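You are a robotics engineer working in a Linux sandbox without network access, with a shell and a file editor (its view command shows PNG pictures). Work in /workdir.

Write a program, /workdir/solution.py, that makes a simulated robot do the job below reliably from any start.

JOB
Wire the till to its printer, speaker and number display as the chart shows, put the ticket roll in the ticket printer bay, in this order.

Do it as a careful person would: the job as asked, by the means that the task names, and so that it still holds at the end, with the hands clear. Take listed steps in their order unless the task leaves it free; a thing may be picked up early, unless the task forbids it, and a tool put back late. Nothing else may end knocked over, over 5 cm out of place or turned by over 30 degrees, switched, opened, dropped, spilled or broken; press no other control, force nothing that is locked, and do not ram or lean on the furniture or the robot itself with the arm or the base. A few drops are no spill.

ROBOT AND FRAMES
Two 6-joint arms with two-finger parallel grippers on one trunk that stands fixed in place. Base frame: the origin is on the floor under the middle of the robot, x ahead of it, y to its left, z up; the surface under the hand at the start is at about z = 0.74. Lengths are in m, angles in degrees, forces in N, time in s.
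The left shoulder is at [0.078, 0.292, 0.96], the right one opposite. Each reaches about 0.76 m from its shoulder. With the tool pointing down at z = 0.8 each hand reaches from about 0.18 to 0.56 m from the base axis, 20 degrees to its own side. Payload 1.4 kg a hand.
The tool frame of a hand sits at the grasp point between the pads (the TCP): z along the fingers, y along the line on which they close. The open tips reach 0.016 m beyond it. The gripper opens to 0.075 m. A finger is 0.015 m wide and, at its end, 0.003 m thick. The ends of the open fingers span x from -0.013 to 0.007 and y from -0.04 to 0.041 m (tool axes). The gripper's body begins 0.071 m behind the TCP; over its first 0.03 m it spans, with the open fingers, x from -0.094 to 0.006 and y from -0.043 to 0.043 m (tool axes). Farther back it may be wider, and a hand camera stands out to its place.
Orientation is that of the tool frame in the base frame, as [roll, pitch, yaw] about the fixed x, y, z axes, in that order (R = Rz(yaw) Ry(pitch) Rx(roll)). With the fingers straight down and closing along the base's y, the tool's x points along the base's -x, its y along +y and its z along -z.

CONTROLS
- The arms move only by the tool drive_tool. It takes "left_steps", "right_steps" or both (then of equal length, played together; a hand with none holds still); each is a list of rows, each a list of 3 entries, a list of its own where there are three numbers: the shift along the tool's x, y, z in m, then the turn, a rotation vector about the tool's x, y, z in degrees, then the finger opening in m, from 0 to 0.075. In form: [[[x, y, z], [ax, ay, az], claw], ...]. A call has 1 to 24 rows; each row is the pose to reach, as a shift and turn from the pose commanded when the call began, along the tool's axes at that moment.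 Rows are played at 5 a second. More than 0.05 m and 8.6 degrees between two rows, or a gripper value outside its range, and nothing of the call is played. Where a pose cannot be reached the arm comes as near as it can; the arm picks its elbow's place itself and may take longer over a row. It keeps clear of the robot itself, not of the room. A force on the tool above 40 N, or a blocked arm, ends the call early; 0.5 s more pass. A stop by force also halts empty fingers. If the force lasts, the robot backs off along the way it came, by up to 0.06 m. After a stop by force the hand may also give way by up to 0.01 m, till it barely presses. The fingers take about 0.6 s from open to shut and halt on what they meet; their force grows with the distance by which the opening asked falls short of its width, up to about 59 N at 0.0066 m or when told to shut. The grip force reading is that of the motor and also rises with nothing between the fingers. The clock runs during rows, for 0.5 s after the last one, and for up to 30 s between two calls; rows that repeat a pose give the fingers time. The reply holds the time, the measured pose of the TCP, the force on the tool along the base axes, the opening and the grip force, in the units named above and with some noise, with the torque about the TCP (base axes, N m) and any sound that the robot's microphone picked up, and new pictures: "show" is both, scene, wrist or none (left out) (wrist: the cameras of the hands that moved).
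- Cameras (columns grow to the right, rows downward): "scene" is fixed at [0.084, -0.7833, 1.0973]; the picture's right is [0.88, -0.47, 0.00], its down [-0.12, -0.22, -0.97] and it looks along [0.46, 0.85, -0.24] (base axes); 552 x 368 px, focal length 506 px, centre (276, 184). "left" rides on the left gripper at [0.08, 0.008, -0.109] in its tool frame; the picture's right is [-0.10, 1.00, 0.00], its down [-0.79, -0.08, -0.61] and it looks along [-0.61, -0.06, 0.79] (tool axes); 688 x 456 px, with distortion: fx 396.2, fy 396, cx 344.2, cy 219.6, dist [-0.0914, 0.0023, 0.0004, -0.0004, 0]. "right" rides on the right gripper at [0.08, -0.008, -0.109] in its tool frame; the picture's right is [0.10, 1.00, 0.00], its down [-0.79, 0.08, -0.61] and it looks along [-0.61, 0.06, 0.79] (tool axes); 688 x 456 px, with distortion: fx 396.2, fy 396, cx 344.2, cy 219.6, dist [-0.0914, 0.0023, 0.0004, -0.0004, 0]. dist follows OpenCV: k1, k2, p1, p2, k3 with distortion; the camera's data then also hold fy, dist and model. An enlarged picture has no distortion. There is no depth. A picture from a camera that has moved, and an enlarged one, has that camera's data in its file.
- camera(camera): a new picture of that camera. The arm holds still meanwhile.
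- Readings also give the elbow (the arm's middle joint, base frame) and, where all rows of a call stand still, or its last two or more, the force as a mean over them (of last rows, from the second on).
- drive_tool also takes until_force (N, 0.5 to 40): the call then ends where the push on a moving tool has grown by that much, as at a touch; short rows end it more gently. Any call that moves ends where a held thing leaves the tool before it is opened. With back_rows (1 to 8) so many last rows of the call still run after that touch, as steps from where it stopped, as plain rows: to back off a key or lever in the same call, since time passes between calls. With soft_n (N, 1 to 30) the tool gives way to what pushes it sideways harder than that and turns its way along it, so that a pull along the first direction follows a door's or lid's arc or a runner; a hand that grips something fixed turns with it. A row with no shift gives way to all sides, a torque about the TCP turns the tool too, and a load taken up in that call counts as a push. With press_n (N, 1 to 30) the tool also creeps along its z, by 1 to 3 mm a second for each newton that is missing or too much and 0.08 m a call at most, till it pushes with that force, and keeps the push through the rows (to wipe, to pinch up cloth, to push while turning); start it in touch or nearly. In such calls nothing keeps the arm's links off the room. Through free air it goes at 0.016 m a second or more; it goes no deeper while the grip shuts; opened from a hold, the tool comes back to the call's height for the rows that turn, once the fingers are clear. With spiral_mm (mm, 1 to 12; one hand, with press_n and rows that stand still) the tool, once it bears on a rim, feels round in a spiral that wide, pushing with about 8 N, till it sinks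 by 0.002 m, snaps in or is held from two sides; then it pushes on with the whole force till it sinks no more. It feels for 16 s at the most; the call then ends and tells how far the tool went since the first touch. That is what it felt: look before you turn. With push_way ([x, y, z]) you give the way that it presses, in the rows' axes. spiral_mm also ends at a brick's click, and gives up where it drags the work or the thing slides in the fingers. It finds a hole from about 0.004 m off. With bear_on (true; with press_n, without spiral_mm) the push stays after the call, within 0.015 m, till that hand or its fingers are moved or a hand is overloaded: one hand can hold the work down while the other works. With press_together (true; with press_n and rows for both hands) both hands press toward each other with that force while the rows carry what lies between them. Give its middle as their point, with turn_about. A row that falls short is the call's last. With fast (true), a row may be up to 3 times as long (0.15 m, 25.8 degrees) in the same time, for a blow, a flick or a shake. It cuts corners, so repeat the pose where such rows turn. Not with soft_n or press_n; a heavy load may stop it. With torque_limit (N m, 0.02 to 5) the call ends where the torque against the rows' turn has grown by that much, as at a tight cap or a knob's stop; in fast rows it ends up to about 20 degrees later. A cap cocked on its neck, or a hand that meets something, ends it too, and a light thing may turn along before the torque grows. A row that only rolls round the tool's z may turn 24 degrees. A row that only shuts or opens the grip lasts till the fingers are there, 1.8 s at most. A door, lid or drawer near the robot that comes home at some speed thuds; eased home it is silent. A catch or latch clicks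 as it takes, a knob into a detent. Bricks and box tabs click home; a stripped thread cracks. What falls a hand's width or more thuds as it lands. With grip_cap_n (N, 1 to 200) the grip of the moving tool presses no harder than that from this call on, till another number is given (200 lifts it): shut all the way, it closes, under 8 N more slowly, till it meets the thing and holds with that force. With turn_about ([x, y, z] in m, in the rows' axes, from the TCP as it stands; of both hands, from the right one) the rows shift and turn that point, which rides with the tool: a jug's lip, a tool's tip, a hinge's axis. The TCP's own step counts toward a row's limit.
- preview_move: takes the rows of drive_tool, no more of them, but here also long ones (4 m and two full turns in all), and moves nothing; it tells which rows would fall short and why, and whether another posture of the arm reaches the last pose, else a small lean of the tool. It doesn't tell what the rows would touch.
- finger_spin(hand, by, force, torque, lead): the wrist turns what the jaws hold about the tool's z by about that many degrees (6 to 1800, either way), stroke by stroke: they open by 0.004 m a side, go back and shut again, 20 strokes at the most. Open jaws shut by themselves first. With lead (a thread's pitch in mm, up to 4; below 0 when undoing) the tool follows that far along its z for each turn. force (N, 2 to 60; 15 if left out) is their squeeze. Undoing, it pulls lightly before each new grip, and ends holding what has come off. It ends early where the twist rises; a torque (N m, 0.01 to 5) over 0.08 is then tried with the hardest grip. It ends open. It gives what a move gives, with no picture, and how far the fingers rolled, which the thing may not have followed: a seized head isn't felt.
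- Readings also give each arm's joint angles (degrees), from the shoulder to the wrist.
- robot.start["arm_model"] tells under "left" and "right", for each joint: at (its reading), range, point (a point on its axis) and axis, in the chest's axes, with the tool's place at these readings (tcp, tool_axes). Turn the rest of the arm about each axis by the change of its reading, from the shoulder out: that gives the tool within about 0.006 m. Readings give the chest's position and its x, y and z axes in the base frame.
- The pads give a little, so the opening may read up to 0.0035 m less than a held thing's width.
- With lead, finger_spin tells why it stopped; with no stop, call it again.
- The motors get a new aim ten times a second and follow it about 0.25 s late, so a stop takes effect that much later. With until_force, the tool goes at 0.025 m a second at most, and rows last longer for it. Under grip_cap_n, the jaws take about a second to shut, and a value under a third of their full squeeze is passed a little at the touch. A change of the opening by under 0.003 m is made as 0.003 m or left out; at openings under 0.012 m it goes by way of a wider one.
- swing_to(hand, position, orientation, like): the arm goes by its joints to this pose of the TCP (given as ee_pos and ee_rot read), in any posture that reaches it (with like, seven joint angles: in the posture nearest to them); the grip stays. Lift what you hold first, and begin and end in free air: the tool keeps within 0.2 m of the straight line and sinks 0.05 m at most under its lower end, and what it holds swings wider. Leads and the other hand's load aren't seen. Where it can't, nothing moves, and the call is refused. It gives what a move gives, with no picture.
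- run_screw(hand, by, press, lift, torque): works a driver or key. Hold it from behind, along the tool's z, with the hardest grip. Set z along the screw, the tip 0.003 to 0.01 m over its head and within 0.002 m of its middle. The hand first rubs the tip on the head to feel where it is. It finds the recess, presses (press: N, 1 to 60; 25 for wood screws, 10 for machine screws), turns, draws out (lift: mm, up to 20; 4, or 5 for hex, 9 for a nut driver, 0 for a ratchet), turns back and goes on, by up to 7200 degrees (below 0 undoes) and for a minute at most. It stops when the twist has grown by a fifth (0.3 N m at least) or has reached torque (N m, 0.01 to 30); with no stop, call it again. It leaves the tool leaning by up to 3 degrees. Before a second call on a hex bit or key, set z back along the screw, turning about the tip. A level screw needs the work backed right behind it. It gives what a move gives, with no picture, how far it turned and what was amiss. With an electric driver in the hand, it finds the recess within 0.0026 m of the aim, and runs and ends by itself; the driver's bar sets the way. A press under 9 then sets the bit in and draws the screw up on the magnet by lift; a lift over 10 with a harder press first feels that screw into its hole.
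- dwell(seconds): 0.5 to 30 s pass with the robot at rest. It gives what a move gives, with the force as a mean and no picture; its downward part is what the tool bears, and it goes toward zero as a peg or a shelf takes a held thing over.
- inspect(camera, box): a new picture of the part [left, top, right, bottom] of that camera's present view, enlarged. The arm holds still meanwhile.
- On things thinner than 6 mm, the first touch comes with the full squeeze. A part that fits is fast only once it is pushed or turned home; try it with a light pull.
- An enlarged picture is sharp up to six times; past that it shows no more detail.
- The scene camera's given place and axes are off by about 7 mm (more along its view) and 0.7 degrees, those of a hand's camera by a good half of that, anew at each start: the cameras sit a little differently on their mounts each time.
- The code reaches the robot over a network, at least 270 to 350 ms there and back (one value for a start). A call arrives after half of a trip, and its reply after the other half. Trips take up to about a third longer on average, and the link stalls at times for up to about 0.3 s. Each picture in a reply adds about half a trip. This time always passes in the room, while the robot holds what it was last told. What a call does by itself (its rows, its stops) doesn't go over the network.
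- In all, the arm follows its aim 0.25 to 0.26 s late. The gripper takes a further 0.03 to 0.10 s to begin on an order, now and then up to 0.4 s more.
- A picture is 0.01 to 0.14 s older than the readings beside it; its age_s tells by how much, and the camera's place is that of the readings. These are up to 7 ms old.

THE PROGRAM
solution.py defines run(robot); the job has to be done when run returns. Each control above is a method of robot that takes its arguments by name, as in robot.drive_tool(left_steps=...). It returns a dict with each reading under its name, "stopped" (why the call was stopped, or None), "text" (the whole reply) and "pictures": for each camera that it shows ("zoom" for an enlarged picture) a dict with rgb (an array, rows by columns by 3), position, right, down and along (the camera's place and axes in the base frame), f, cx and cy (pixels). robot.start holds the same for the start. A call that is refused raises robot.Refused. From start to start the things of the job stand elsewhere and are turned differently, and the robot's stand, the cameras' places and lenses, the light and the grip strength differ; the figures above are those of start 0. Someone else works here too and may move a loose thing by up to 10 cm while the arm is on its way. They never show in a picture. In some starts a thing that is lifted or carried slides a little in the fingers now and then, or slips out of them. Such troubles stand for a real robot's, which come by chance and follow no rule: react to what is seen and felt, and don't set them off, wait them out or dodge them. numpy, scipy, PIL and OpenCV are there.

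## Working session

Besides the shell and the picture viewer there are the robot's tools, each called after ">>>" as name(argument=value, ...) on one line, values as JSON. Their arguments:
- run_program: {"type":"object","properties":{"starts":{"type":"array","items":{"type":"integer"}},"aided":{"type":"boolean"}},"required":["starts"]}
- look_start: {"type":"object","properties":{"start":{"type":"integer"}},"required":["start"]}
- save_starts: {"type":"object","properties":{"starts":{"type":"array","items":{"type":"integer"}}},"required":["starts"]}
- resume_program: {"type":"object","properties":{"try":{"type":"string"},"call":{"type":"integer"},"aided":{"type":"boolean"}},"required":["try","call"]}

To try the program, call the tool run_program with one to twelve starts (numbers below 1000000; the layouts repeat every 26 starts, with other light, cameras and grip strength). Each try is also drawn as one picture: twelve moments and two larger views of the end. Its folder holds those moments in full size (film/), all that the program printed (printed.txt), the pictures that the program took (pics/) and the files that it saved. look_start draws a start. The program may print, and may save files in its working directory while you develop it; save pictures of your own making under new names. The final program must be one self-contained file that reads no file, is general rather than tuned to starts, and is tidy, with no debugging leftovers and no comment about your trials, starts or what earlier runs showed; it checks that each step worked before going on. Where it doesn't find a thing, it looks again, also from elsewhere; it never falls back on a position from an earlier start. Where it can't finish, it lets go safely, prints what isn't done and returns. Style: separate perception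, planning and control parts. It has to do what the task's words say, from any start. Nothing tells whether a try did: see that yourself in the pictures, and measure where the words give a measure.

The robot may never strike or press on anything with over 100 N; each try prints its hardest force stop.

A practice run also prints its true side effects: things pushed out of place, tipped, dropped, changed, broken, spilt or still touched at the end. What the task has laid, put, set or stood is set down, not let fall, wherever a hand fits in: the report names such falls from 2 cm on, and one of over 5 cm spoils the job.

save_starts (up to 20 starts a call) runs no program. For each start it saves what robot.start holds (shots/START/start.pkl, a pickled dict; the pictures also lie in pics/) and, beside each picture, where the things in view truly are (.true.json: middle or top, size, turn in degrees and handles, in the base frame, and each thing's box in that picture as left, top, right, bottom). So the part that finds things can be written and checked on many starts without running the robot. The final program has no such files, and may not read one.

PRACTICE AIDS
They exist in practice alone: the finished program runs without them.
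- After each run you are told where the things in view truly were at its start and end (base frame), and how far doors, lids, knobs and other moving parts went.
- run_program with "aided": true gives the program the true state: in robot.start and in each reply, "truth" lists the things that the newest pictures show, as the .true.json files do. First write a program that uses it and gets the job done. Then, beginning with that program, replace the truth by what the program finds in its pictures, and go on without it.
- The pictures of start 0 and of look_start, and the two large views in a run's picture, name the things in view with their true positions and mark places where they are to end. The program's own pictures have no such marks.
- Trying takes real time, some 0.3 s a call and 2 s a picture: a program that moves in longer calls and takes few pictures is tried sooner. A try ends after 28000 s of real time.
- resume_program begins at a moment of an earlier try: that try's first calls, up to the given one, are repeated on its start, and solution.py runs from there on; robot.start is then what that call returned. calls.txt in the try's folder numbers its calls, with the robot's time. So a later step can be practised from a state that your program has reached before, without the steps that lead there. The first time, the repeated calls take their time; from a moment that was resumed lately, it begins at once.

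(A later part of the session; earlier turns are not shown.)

```bash
cd /workdir && cat src/70_planning.py src/80_control.py
```

```text
# ======================================================================================
# Planning
# ======================================================================================

PLUG_OPENING = 0.034
HOVER = 0.04
OVER_BAY = BAY_DEPTH + 0.012
BACK_OFF = np.array([0, 0, -0.05, 0, 0, 0])


@lru_cache(maxsize=None)
def hand_points(opening):
    """Points on the outside of the fingers, the gripper, the wrist and the camera, in the tool frame."""
    corners = np.array(FINGER_PROFILE)
    profile = np.vstack([np.linspace(a, b, 4, endpoint=False) for a, b in zip(corners, corners[1:])])
    thickness = np.interp(profile[:, 1], (-0.05, 0.016), (0.03, 0.003))
    fingers = [np.c_[profile[:, 0], side * (opening / 2 + outer * thickness), profile[:, 1]]
               for side in (-1, 1) for outer in (0, 1)]
    blocks = [np.array(list(itertools.product(*[np.linspace(*box[i:i + 2], 4) for i in (0, 2, 4)])))
              for box in HAND_BLOCKS]
    return np.vstack(fingers + blocks)


def plug_grip(tilt):
    """The hand in the frame of a plug that it holds by the back of the body, the fingertips low on its sides."""
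    axes = tool_axes(0, tilt)
    tip = finger_end(1, 0)[:4] @ axes.T
    nose = np.interp(tilt, (0, 45 * DEG), (10 * MM, 14 * MM))
    return frame(axes, (-nose - tip[:, 0].max(), 0, -3.8 * MM - tip[:, 2].min()))


def side_grip(tilt):
    """The hand in the frame of the roll, which it holds by the flat sides, just short of the core."""
    return frame(tool_axes(0, tilt)) @ frame(None, (-1 * MM, 0, -21 * MM))


def girth_grip(tilt):
    """The hand in the frame of the roll, which it holds across its girth."""
    return frame(tool_axes(np.pi / 2, tilt)) @ frame(None, (4 * MM, 0, -3 * MM))


def turned_round(grip, lead):
    """The same grip, taken from the plug's other end."""
    return frame(turn(UP * np.pi), 2 * lead.middle) @ grip


def best_first(choices):
    """The things of (cost, thing) pairs, the cheapest first."""
    return [thing for _, thing in sorted(choices, key=lambda choice: choice[0])]


def between(start, end, stride=0.04, swing=7.5 * DEG):
    """Poses in even steps from start (left out) to end."""
    step = gap(start, end)
    count = int(max(np.linalg.norm(step[:3]) / stride, np.linalg.norm(step[3:]) / swing)) + 1
    return [nudged(start, step * k / count) for k in range(1, count + 1)]


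def through(start, corners, stride=0.04, swing=7.5 * DEG):
    return [pose for a, b in zip([start, *corners], corners) for pose in between(a, b, stride, swing)]


@dataclass
class Bench:
    """What both hands know of the table: the filled ports, points on the leads, the roll and its holder."""
    filled: set = field(default_factory=set)
    clutter: dict = field(default_factory=dict)
    roll: np.ndarray = None
    holder: np.ndarray = None

    def lead_points(self, but=None):
        return np.vstack([np.full((1, 3), 9.0), *(points for lead, points in self.clutter.items() if lead != but)])


class Planner:
    """Judges poses and finds ways for one hand."""

    def __init__(self, bearings, bench):
        self.bearings, self.kinematics, self.bench = bearings, bearings.kinematics, bench

    def room(self, points):
        """Distance of the points from the devices and from the other things that stand about."""
        things = [(self.bearings.socket(port), port.lead.box) for port in self.bench.filled]
        if self.bench.roll is not None:
            things.append((self.bench.roll, ROLL_BOX))
        others = [box_distance(carry(inverse(pose), points), box).min() for pose, box in things]
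        return min([self.bearings.clearance(points).min(), *others])

    def hand_room(self, pose, opening):
        return self.room(carry(pose, hand_points(round(opening, 3))))

    def joints(self, pose, near=None):
        """The joint readings that bring the hand truly to the pose, or None."""
        errors = self.bearings.joint_errors()
        near = self.bearings.joints if near is None else near
        joints = self.kinematics.solve(inverse(self.bearings.slip) @ pose, near + errors)
        if joints is None or self.kinematics.room(joints - errors) < 0.5 * DEG:
            return None
        return joints - errors

    def azimuth(self, point):
        """The heading from the shoulder to a point."""
        return np.arctan2(*(point[:2] - self.kinematics.points[0, :2])[::-1])

    def reaches(self, pose):
        """Whether the arm gets to the pose with some room left in each joint."""
        seed = np.r_[self.azimuth(pose[:3, 3]) * self.kinematics.axes[0, 2], np.radians([30, 100, 20, 90, 0])]
        joints = self.joints(pose, seed)
        return joints is not None and self.kinematics.room(joints) > 3 * DEG and joints[2] > 25 * DEG

    def path(self, poses):
        """The joint readings as the arm goes through the poses, or None if it cannot."""
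        path = [self.bearings.joints]
        for pose in poses:
            path.append(self.joints(pose, path[-1]))
            if path[-1] is None or np.abs(path[-1] - path[-2]).max() > 40 * DEG:
                return None
        return path[1:]

    def routes(self, goal, outside):
        """Corner poses of free ways to the goal for a hand with these outside points, the shortest first."""
        start = self.bearings.tool()

        def margins(pose):
            points = carry(pose, outside)
            return np.array([self.room(points), points[:, 2].min() - TABLE_Z])

        needed = np.minimum(0.02, np.minimum(margins(start), margins(goal)) - 2 * MM)
        back, low = -self.bearings.device("till")[:3, 0], min(start[2, 3], goal[2, 3])
        detours = itertools.product((0.0, 0.03, 0.06, 0.1, 0.16, 0.22), (0.0, 0.03, 0.07, -0.05, -0.1))
        for lift, retreat in sorted(detours, key=np.linalg.norm):
            vias = [shifted(end, back * retreat + UP * max(low + lift - end[2, 3], 0)) for end in (start, goal)]
            corners = [via for via, end in zip(vias, (start, goal)) if not np.allclose(via, end)] + [goal]
            if all((margins(pose) > needed).all() for pose in through(start, corners, 0.015)) \
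                    and self.path(through(start, corners)):
                yield corners

    def views(self, target, distance, headings=()):
        """Poses that show a point in the part of the picture that the fingers leave free."""
        row = heading_of(self.bearings.device("till"))
        for tilt, heading in itertools.product((10, -8, 25, -22, 38), (*headings, row, self.azimuth(target))):
            axes = tool_axes(heading, tilt * DEG)
            pose = frame(axes, target - axes @ (CAMERA_AT + distance * FREE_SIGHT))
            if self.hand_room(pose, OPEN) > 0.02 and self.reaches(pose) \
                    and not self.bearings.hides(carry(pose, CAMERA_AT), target):
                yield pose

    def face_views(self, port, back, height, tilt):
        """Poses that show a socket's label between the open fingers."""
        foot = self.bearings.socket(port)
        foot[2, 3] = TABLE_Z
        for swing, nearer in itertools.product((0, 25, -25, 45, -45), (0, 0.03)):
            pose = foot @ frame(turn(UP * swing * DEG)) @ frame(tool_axes(0, tilt), (nearer - back, 0, height))
            if self.hand_room(pose, OPEN) > 0.012 and self.reaches(pose):
                yield pose

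    def plugging_tilts(self, port):
        """The tilts with which the hand can bring a plug right home in the port, the smallest first."""
        socket = self.bearings.socket(port)
        for tilt in np.arange(36, 53, 4) * DEG:
            home = socket @ plug_grip(tilt)
            if self.hand_room(home, port.lead.width) > 8 * MM and self.reaches(home) \
                    and self.reaches(shifted(home, -0.035 * socket[:3, 0])):
                yield tilt

    def can_grasp(self, pose):
        return (self.hand_room(pose, PLUG_OPENING) > 5 * MM and self.reaches(pose)
                and self.reaches(shifted(pose, HOVER * UP)))

    def can_take_roll(self, pose):
        return self.reaches(pose) and self.hand_room(pose, OPEN) > 4 * MM and self.reaches(nudged(pose, BACK_OFF))

    def roll_grips(self, roll, kind):
        """Grips of a kind on the roll, those with room to spare and an easy posture first."""
        grips = []
        for half_turn, tilt in itertools.product((0, np.pi), np.array([20, 5, 35, -10, 50, 60]) * DEG):
            grip = frame(turn(UP * half_turn)) @ kind(tilt)
            pose = roll @ grip
            if self.can_take_roll(pose):
                skew = wrapped(np.arctan2(-pose[0, 1], pose[1, 1]) - self.azimuth(roll[:3, 3]))
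                grips.append((abs(skew) + abs(tilt - 20 * DEG) - 100 * min(self.hand_room(pose, OPEN), 0.015), grip))
        return best_first(grips)

    def roll_spots(self):
        """Poses in which to stand the roll on a free part of the table, the freest first."""
        printer, spots = self.bearings.device("printer"), []
        for back, side in itertools.product((0.1, 0.15, 0.2), (0.06, 0.11, 0.16, 0.21)):
            place = carry(printer, (-back, side, ROLL_RADIUS))
            free = min(np.linalg.norm((self.bench.lead_points() - place)[:, :2], axis=1).min(),
                       np.linalg.norm(self.bench.holder[:3, 3] - place) - 0.04)
            reach = np.linalg.norm((place - self.kinematics.points[0])[:2])
            for skew in np.array([0, 40, -40, 65, -65, 90, -90, 180, 140, -140, 115, -115]) * DEG:
                spot = level_frame(*place[:2], self.azimuth(place) + skew, place[2])
                spots.append((abs(np.sin(skew)) + 15 * abs(reach - 0.4) - 100 * min(free, 0.055), spot))
        return best_first(spots)

    def loading_tilts(self):
        """The tilts with which the hand can lower the roll into the bay."""
        for tilt in np.array([25, 35, 45, 55, 62]) * DEG:
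            pose = self.bearings.seat() @ side_grip(tilt)
            if self.reaches(pose) and self.reaches(shifted(pose, (OVER_BAY + 0.005) * UP)):
                yield tilt

    def staging_spots(self, port):
        """Poses in which to lay a plug down before its port: straight ahead and clear of other leads first."""
        socket = self.bearings.socket(port)
        socket[2, 3] = TABLE_Z + port.lead.height / 2
        others, spots = self.bench.lead_points(but=port.lead), []
        for back, side, swing in itertools.product((0.07, 0.1, 0.13, 0.17), (0, 0.03, -0.03, 0.06, -0.06),
                                                   (0, 30, -30, 70, -70)):
            spot = socket @ frame(turn(UP * swing * DEG), (-back, side, 0))
            free = box_distance(carry(inverse(spot), others), port.lead.box).min()
            spots.append((back + abs(side) + abs(swing) / 200 - 12 * min(free, 0.02), spot))
        return best_first(spots)

    def parking(self):
        """A pose high up beside the shoulder, out of the other arm's way."""
        shoulder = self.kinematics.points[0]
        heading = np.sign(shoulder[1]) * 25 * DEG
        return frame(tool_axes(heading, 0), carry(level_frame(*shoulder[:2], heading), (0.26, 0, 0.28)))


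# ======================================================================================
# Control
# ======================================================================================

class Trouble(Exception):
    """A step did not work."""


# N m for each radian by which a joint trails its command.
STIFFNESS = np.array([300.0, 300.0, 300.0, 13.0, 13.0, 13.0])


class Arm:
    """Moves one hand, in true poses, and looks through its camera."""

    def __init__(self, robot, hand, row, bench):
        self.robot, self.hand = robot, hand
        self.kinematics = Kinematics(robot.start, hand)
        self.bearings = Bearings(self.kinematics, row)
        self.planner = Planner(self.bearings, bench)
        self.opening, self.cargo, self.reply = OPEN, np.zeros((0, 3)), None
        self.note(robot.start)
        self.aim, self.moves_since_stop = self.bearings.read, np.inf
        self.lens = self.take_in(robot.start["pictures"][hand])
        self.lens_on_tool = inverse(self.bearings.read) @ self.lens.read_pose

    def call(self, control, **arguments):
        try:
            return getattr(self.robot, control)(**arguments)
        except self.robot.Refused as refusal:
            raise Trouble(f"the robot refused: {refusal}") from refusal

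    def note(self, reply):
        self.reply = reply
        axes = Rotation.from_euler("xyz", self.reading("ee_rot"), degrees=True).as_matrix()
        joints = np.radians(self.reading("joint angles"))[self.kinematics.moving]
        self.bearings.note_reading(frame(axes, self.reading("ee_pos")), joints)

    def reading(self, name):
        return self.reply[f"{self.hand}_{name}"]

    @property
    def pose(self):
        return self.bearings.tool()

    def rows(self, aims):
        steps = [gap(self.aim, aim) for aim in aims]
        return {f"{self.hand}_steps": [[s[:3].tolist(), np.degrees(s[3:]).tolist(), self.opening] for s in steps]}

    def aim_for(self, joints):
        return self.bearings.slip @ self.kinematics.chain(joints)[0]

    def lag(self):
        """How far each joint trails its command."""
        joints = self.kinematics.solve(inverse(self.bearings.slip) @ self.aim, self.bearings.joints)
        return np.zeros(6) if joints is None else joints - self.bearings.joints

    def strained(self):
        """Whether the hand is farther from its command than friction accounts for."""
        return np.linalg.norm(gap(self.bearings.read, self.aim) * (1, 1, 1, 0.2, 0.2, 0.2)) > 8 * MM

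    def play(self, aims, **options):
        """Commands these poses, as they would read, one a row."""
        aims = through(self.aim, aims, 0.048, 8.3 * DEG)
        for first in range(0, len(aims), 24):
            part = aims[first:first + 24]
            self.note(self.call("drive_tool", **self.rows(part), **options))
            self.aim = part[-1]
            hitch = self.reply["stopped"] or ("out of reach" in self.reply["text"] and "it fell short")
            if hitch:
                self.note(self.call("dwell", seconds=1.0))
                self.aim, self.moves_since_stop = self.bearings.read, 0
                raise Trouble(f"the {self.hand} arm did not get there: {hitch}")

    def follow(self, corners, stride=0.04):
        """Goes through the poses in straight lines.

        A stop leaves the robot's own command known only roughly; it is averaged from where the next moves end.
        """
        path = self.planner.path(through(self.pose, corners, stride))
        if path is None:
            raise Trouble(f"the {self.hand} arm cannot reach")
        lag = 0.0 if self.strained() else 0.5 * self.lag()
        self.play([self.aim_for(joints + lag) for joints in path + path[-1:]])
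        self.moves_since_stop += 1
        self.aim = nudged(self.aim, gap(self.aim, self.bearings.read) / self.moves_since_stop)

    def allows(self, corners):
        """Whether the robot would play the way through these poses in full."""
        path = self.planner.path(through(self.pose, corners))
        if path is None:
            return False
        picked = np.unique(np.linspace(0, len(path) - 1, 16).round().astype(int))
        return "fall short" not in self.call("preview_move", **self.rows([self.aim_for(path[i]) for i in picked]))["text"]

    def way_to(self, goal, then=()):
        """Corner poses of a free way to the goal from which the arm can go on through further poses; or None."""
        width = self.reading("width")
        routes = self.planner.routes(goal, np.vstack([hand_points(round(width, 3)), self.cargo]))
        return next((corners for corners in itertools.islice(routes, 3) if self.allows([*corners, *then])), None)

    def go(self, goal, stride=0.04):
        corners = self.way_to(goal)
        if corners is None:
            raise Trouble(f"no free way for the {self.hand} hand")
        self.follow(corners, stride)

    def go_to_any(self, goals):
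        """Goes to the first of the poses that has a free way. Tells whether there was one."""
        corners = next(filter(None, map(self.way_to, itertools.islice(goals, 8))), None)
        if corners:
            self.follow(corners)
        return bool(corners)

    def press(self, poses, point, force):
        """Goes through the poses, bearing with a force (base axes) at a point of the hand.

        The joints are springs, so each is commanded beyond its place by as much as its share of the
        force bends it. The hand then keeps its place and its tilt while it pushes.
        """
        path = self.planner.path(poses)
        if path is None:
            raise Trouble(f"the {self.hand} arm cannot reach")
        force = force @ poses[0][:3, :3]
        bend = np.r_[force, np.cross(point, force)] @ self.kinematics.motion(path[0])[1] / STIFFNESS
        ramp = np.linspace(self.bearings.joints + self.lag(), path[0] + bend, 5)[1:-1]
        self.play([self.aim_for(joints) for joints in (*ramp, *np.add(path + path[-1:], bend))])

    def park(self):
        goal = self.planner.parking()
        if np.linalg.norm(goal[:3, 3] - self.pose[:3, 3]) > 0.04:
            self.go(goal)

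    def heard(self, sound):
        return any(line.startswith("heard") and sound in line for line in self.reply["text"].splitlines())

    def set_fingers(self, opening, **options):
        if opening != self.opening:
            self.opening = opening
            self.play([self.aim] * 3, **options)

    def look(self):
        self.play([self.aim], show="wrist")
        return self.take_in(self.reply["pictures"][self.hand])

    def look_closely(self, point, times=3.0):
        """An enlarged picture round a point."""
        half = self.lens.size / times / 2
        pixel = self.lens.pixels(point, self.bearings.mounted(self.lens_on_tool))
        middle = np.clip(pixel, half, self.lens.size - half)
        box = np.round(np.r_[middle - half, middle + half]).astype(int).tolist()
        return self.take_in(self.call("inspect", camera=self.hand, box=box)["pictures"]["zoom"])

    def look_at(self, target, distance, headings=()):
        """A picture of a place on the table, or None if the hand cannot get a view of it."""
        if not self.go_to_any(self.planner.views(target, distance, headings)):
            return None
        self.set_fingers(OPEN)
        return self.look()

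    def study(self, port):
        """Measures where a port's device stands, from close by."""
        device, stations = port.device, [(0.14, 0.1, 10 * DEG), (0.1, 0.07, 35 * DEG)]
        self.set_fingers(OPEN)
        for station in stations[device in self.bearings.studied:] + stations * 2:
            if not self.go_to_any(self.planner.face_views(port, *station)):
                continue
            if sum(mark[0] == device for mark in self.look().marks) < 5:
                self.bearings.expect(device, self.bearings.device(device))
            elif station == stations[-1]:
                self.bearings.studied.add(device)
                return
        raise Trouble(f"the {self.hand} hand cannot make out the {device}")

    def take_in(self, data):
        picture = Picture(data)
        picture.marks = self.bearings.observe(picture, self.reading("width"))
        return picture
```

```bash
cd /workdir && cat src/84_plugging.py src/90_job.py
```

```text
# How far the arm's links bend, unseen by its readings, for each newton of a push.
GIVE = 0.3 * MM


class Plugging:
    """One hand's work on the plug for one port."""

    def __init__(self, arm, port):
        self.arm, self.port, self.lead = arm, port, port.lead
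        self.planner, self.bearings = arm.planner, arm.bearings
        self.held = None

    @property
    def socket(self):
        return self.bearings.socket(self.port)

    def holding(self):
        return self.arm.opening == 0 and -4 * MM < self.arm.reading("width") - self.lead.width < 1.5 * MM

    def look_over(self, plug):
        """The plug's pose as seen from close by, where it lies or has been moved to."""
        middle = carry(plug, self.lead.middle)
        for distance, headings in ((0.2, [heading_of(plug)]), (0.28, [])):
            picture = self.arm.look_at(middle, distance, headings)
            plugs = survey(picture, self.lead, self.planner) if picture else []
            plugs = [p for p in plugs if np.linalg.norm(p[:3, 3] - plug[:3, 3]) < 0.06]
            if plugs:
                return min(plugs, key=lambda p: np.linalg.norm(p[:3, 3] - plug[:3, 3]))
        raise Trouble(f"the {self.lead.colour} plug is not where it was")

    def gets_to(self, pose):
        return self.planner.can_grasp(pose) and self.arm.way_to(shifted(pose, HOVER * UP), then=[pose]) is not None

    def plugging_grip(self, plug):
        """A grip that both takes the plug as it lies and brings it home, or None."""
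        grips = map(plug_grip, itertools.islice(self.planner.plugging_tilts(self.port), 2))
        return next((grip for grip in grips if self.gets_to(plug @ grip)), None)

    def pick(self, plug, grip):
        """Closes in on the plug by sight, grips it and lifts it."""
        arm = self.arm
        arm.go(shifted(plug @ grip, HOVER * UP))
        arm.set_fingers(PLUG_OPENING)
        for lift in (0.012, 0.0, 0.0, None):
            plug, share = fit_plug(arm.look(), self.lead, plug, NEAR_SPREAD, 4 * MM)
            if share < 0.5:
                raise Trouble(f"the {self.lead.colour} plug is not between the fingers")
            plug = levelled(plug)
            if lift is None or np.linalg.norm(gap(arm.pose, plug @ grip)[:3]) < 2.2 * MM:
                break
            arm.follow([shifted(plug @ grip, lift * UP)], 0.02)
        self.held = inverse(arm.pose) @ plug
        self.held[1, 3] = 0
        arm.set_fingers(0.0)
        if not self.holding():
            raise Trouble(f"the fingers did not close on the {self.lead.colour} plug alone")
        arm.cargo = carry(self.held, box_corners(self.lead.box))
        arm.follow([shifted(arm.pose, HOVER * UP)], 0.015)

    def release(self):
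        self.arm.set_fingers(self.lead.width + 0.014)
        self.held, self.arm.cargo = None, np.zeros((0, 3))

    def lay_down(self):
        """Lays the held plug down before its port and gives its pose."""
        for spot in self.planner.staging_spots(self.port):
            pose = spot @ inverse(self.held)
            if self.gets_to(pose):
                self.arm.go(shifted(pose, HOVER * UP), 0.025)
                lowest = carry(pose, np.vstack([self.arm.cargo, finger_end(1, self.lead.width)]))[:, 2].min()
                self.arm.follow([shifted(pose, UP * (TABLE_Z + 1 * MM - lowest))], 0.015)
                self.release()
                self.arm.follow([shifted(self.arm.pose, HOVER * UP)], 0.02)
                return spot
        raise Trouble(f"there is no place to lay the {self.lead.colour} plug")

    def relay(self, plug):
        """Moves a plug that lies badly to a better place, and gives that place."""
        grips = [plug_grip(tilt * DEG) for tilt in (15, 0, 30, -15, 45)]
        spots = self.planner.staging_spots(self.port)
        for grip in grips + [turned_round(grip, self.lead) for grip in grips]:
            if self.gets_to(plug @ grip) and any(self.planner.can_grasp(spot @ grip) for spot in spots):
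                self.pick(plug, grip)
                return self.lay_down()
        raise Trouble(f"the {self.arm.hand} hand cannot take the {self.lead.colour} plug")

    def hand_at(self, depth, aside=(0, 0)):
        """The hand's pose with the plug's point so deep in the socket."""
        return self.socket @ frame(None, (depth - self.lead.tip, *aside)) @ inverse(self.held)

    def offset(self):
        """Where the plug's point is in the socket's frame."""
        return carry(inverse(self.socket) @ self.arm.pose @ self.held, self.lead.point)

    def sight(self, wide):
        """Looks at the plug in the fingers and at the socket's label behind it."""
        arm, width = self.arm, self.arm.reading("width")
        if not self.holding():
            raise Trouble(f"the {self.lead.colour} plug has left the fingers")
        if wide:
            self.bearings.glimpse(arm.look(), self.port, width, 7)
        picture = arm.look_closely(carry(arm.pose @ self.held, (0, 0, 0.01)))
        self.bearings.glimpse(picture, self.port, width, 3)
        held = held_plug(picture, self.lead, arm.pose, self.held, width)
        if held is None:
            raise Trouble(f"the {self.lead.colour} plug has slid in the fingers")
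        self.held = held
        if self.planner.hand_room(self.hand_at(self.lead.tip), width) < 4 * MM:
            raise Trouble(f"the {self.lead.colour} plug is held too short to go home")

    def line_up(self, aside):
        for _ in range(3):
            self.arm.follow([self.hand_at(-4 * MM, aside)], 0.01)
            self.sight(wide=False)
            if np.linalg.norm(self.offset()[1:] - aside) < 1.2 * MM:
                return

    def push(self, depth, force, asides=((0, 0),)):
        """Pushes along the socket, aiming at this depth. Tells whether the plug snapped in."""
        poses = [self.hand_at(depth, aside) for aside in asides]
        self.arm.press(poses, carry(self.held, self.lead.point), force * self.socket[:3, 0])
        return self.arm.heard("snap")

    def enter(self, aside):
        """Slides the plug's tip into the socket, feeling round if it meets the rim. Tells whether it went in."""
        turns = np.linspace(0, 1, 19)
        spiral = np.c_[np.cos(6 * np.pi * turns), np.sin(6 * np.pi * turns)] * (1 + 3 * turns[:, None]) * MM
        self.push(0.0, 0, [aside])
        for asides in ([aside], [*(aside + spiral), aside]):
            if self.push(4 * MM, 4, asides) or self.push(10 * MM, 9, [aside]):
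                return True
            if self.offset()[0] - 9 * GIVE > 5.3 * MM:
                return True
        return False

    def push_home(self, most):
        """Pushes harder and harder till the plug snaps in. Tells whether it then stands a light pull."""
        home = self.lead.tip + 1 * MM
        snapped = any(self.push(home, force) for force in range(12, most + 1, 3))
        self.push(home, -3)
        holds = self.offset()[0] > self.lead.tip - (3 * MM if snapped else 0)
        self.push(home, 0)
        return holds

    def insert(self):
        self.arm.go(self.hand_at(-0.02), 0.025)
        self.sight(wide=True)
        for attempt, aside in enumerate(np.array([(0, 0), (0, 0), (0, -1.5), (1.5, 0), (-1.5, 0), (0, 1.5)]) * MM):
            self.line_up(aside)
            if (self.enter(aside) or attempt > 1) and self.push_home(21 if attempt < 3 else 24):
                self.release()
                self.planner.bench.filled.add(self.port)
                return self.arm.follow([shifted(self.arm.pose, 0.03 * UP - 0.02 * self.socket[:3, 0])], 0.02)
            self.push(-8 * MM, 0)
            self.sight(wide=True)
        raise Trouble(f"the {self.lead.colour} plug does not go home")

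    def plug_in(self, plug):
        for _ in range(4):
            plug = self.look_over(plug)
            grip = self.plugging_grip(plug)
            if grip is not None:
                self.pick(plug, grip)
                return self.insert()
            plug = self.relay(plug)
        raise Trouble(f"the {self.lead.colour} plug cannot be brought to lie well")

    def let_go(self):
        """After trouble: lays down what is held, opens the fingers and lifts the hand."""
        arm = self.arm
        if self.held is not None and arm.reading("width") > 6 * MM and arm.pose[2, 3] > TABLE_Z + 0.03:
            if np.linalg.norm(self.offset()) < 0.025:
                self.push(-0.015, 0)
            self.lay_down()
        else:
            self.release()
            arm.follow([shifted(arm.pose, HOVER * UP)], 0.02)


# ======================================================================================
# The job
# ======================================================================================

def survey(picture, lead, planner):
    """The lead's loose plugs in a picture. Also notes where all the leads lie."""
    planner.bench.clutter = {each: lead_points(picture, each) for each in LEADS}
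    plugged = [picture.pixels(carry(planner.bearings.socket(port), lead.middle))
               for port in planner.bench.filled if port.lead == lead]
    return [plug for plug in lying_plugs(picture, lead, planner.bearings)
            if all(np.linalg.norm(picture.pixels(carry(plug, lead.middle)) - pixel) > 12 for pixel in plugged)]


def if_possible(action):
    """Does something that the job can go on without."""
    try:
        action()
    except Trouble as trouble:
        print(f"Going on, though {trouble}.")


class Job:
    def __init__(self, robot):
        row, _ = find_row([Picture(data) for data in robot.start["pictures"].values()])
        self.bench = Bench()
        self.arms = [Arm(robot, hand, row, self.bench) for hand in HANDS]

    def use(self, arm):
        """Readies an arm for work: it learns what the other has seen, and the other makes room."""
        for other in self.arms:
            if other is not arm:
                arm.bearings.learn_from(other.bearings)
                other.park()
        return arm

    def arms_for(self, port):
        """The arms that can plug into a port, the one that faces it best first."""
        def skew(arm):
            socket = arm.bearings.socket(port)
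            return abs(wrapped(heading_of(socket) - arm.planner.azimuth(socket[:3, 3])))

        arms = sorted(self.arms, key=skew)
        return [arm for arm in arms if any(arm.planner.plugging_tilts(port))] or arms

    def find_plugs(self, ports):
        """As many loose plugs of a lead as it has open ports, or those that can be found."""
        lead, plugs = ports[0].lead, []
        places = ((0.14, 0), (0.24, 0), (0.06, 0), (0.14, 0.15), (0.14, -0.15), (0.32, 0.1), (0.32, -0.1))
        for (back, side), port in itertools.product(places, ports):
            arm = self.use(self.arms_for(port)[0])
            picture = arm.look_at(carry(arm.bearings.socket(port), (-back, side, -SOCKET_V * MM)), 0.33)
            for plug in survey(picture, lead, arm.planner) if picture else []:
                plugs = [p for p in plugs if np.linalg.norm(p[:3, 3] - plug[:3, 3]) > 0.04] + [plug]
            if len(plugs) >= len(ports):
                break
        if not plugs:
            raise Trouble(f"no loose {lead.colour} plug is to be seen")
        return plugs

    def pair_up(self, ports, plugs):
        """The port to fill next and its plug, such that the lead is neither crossed nor dragged."""
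        def distance(port, plug):
            return np.linalg.norm(self.arms[0].bearings.socket(port)[:3, 3] - plug[:3, 3])

        if min(len(ports), len(plugs)) < 2:
            return min(itertools.product(ports, plugs), key=lambda pair: distance(*pair))
        plugs = min(itertools.permutations(plugs, 2), key=lambda two: np.hypot(*map(distance, ports, two)))
        first = int(distance(ports[1], plugs[0]) < distance(ports[0], plugs[1]))
        return ports[first], plugs[first]

    def wire(self, lead):
        """Plugs in both ends of a lead. Tells whether both are home."""
        failures = 0
        while failures < 8:
            ports = [Port(device, lead) for device in ("till", lead.device)]
            ports = [port for port in ports if port not in self.bench.filled]
            if not ports:
                return True
            work = None
            try:
                port, plug = self.pair_up(ports, self.find_plugs(ports))
                arms = self.arms_for(port)
                work = Plugging(self.use(arms[failures // 3 % len(arms)]), port)
                work.arm.study(port)
                work.plug_in(plug)
                print(f"Plugged {port}.")
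            except Trouble as trouble:
                print(f"Trying again, as {trouble}.")
                failures += 1
                if work:
                    if_possible(work.let_go)
        return False

    def roll_arm(self):
        return min(self.arms, key=lambda arm: (not any(arm.planner.loading_tilts()), arm.hand != "left"))

    def find_roll(self):
        """Looks for the roll, first where it was last seen, and notes its pose."""
        arm = self.use(self.roll_arm())
        known = [pose[:3, 3] for pose in (self.bench.roll, self.bench.holder) if pose is not None]
        places = [carry(arm.bearings.device("printer"), (-back, side, ROLL_RADIUS))
                  for side in (0.14, -0.1, 0.3, -0.35) for back in (0.08, 0.18, -0.02)]
        for target, distance in [(place, 0.25) for place in known] + [(place, 0.34) for place in places]:
            picture = arm.look_at(target, distance)
            roll = standing_roll(picture, arm.bearings) if picture else None
            if roll is not None:
                self.bench.clutter = {lead: lead_points(picture, lead) for lead in LEADS}
                self.bench.roll = roll
                if self.bench.holder is None:
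                    self.bench.holder = roll
                return roll
        raise Trouble("the roll is not to be seen")

    def load_roll(self):
        """Puts the roll in the bay. Tells whether it stands there."""
        for _ in range(6):
            work = Loading(self.roll_arm())
            try:
                if "printer" not in self.use(work.arm).bearings.studied:
                    work.arm.study(Port("printer", LEADS[0]))
                if work.load(self.find_roll()):
                    print("The roll stands in the bay.")
                    return True
            except Trouble as trouble:
                print(f"Trying again, as {trouble}.")
                if_possible(work.let_go)
        return False


def run(robot):
    job = Job(robot)
    steps = [(f"wiring the till to the {lead.device}", partial(job.wire, lead)) for lead in LEADS]
    steps.append(("putting the roll in the bay", job.load_roll))
    if_possible(job.find_roll)
    undone = [name for name, _ in itertools.dropwhile(lambda step: step[1](), steps)]
    for arm in job.arms:
        if_possible(arm.park)
    print(f"Not done: {', '.join(undone)}." if undone else "The job is done.")
```

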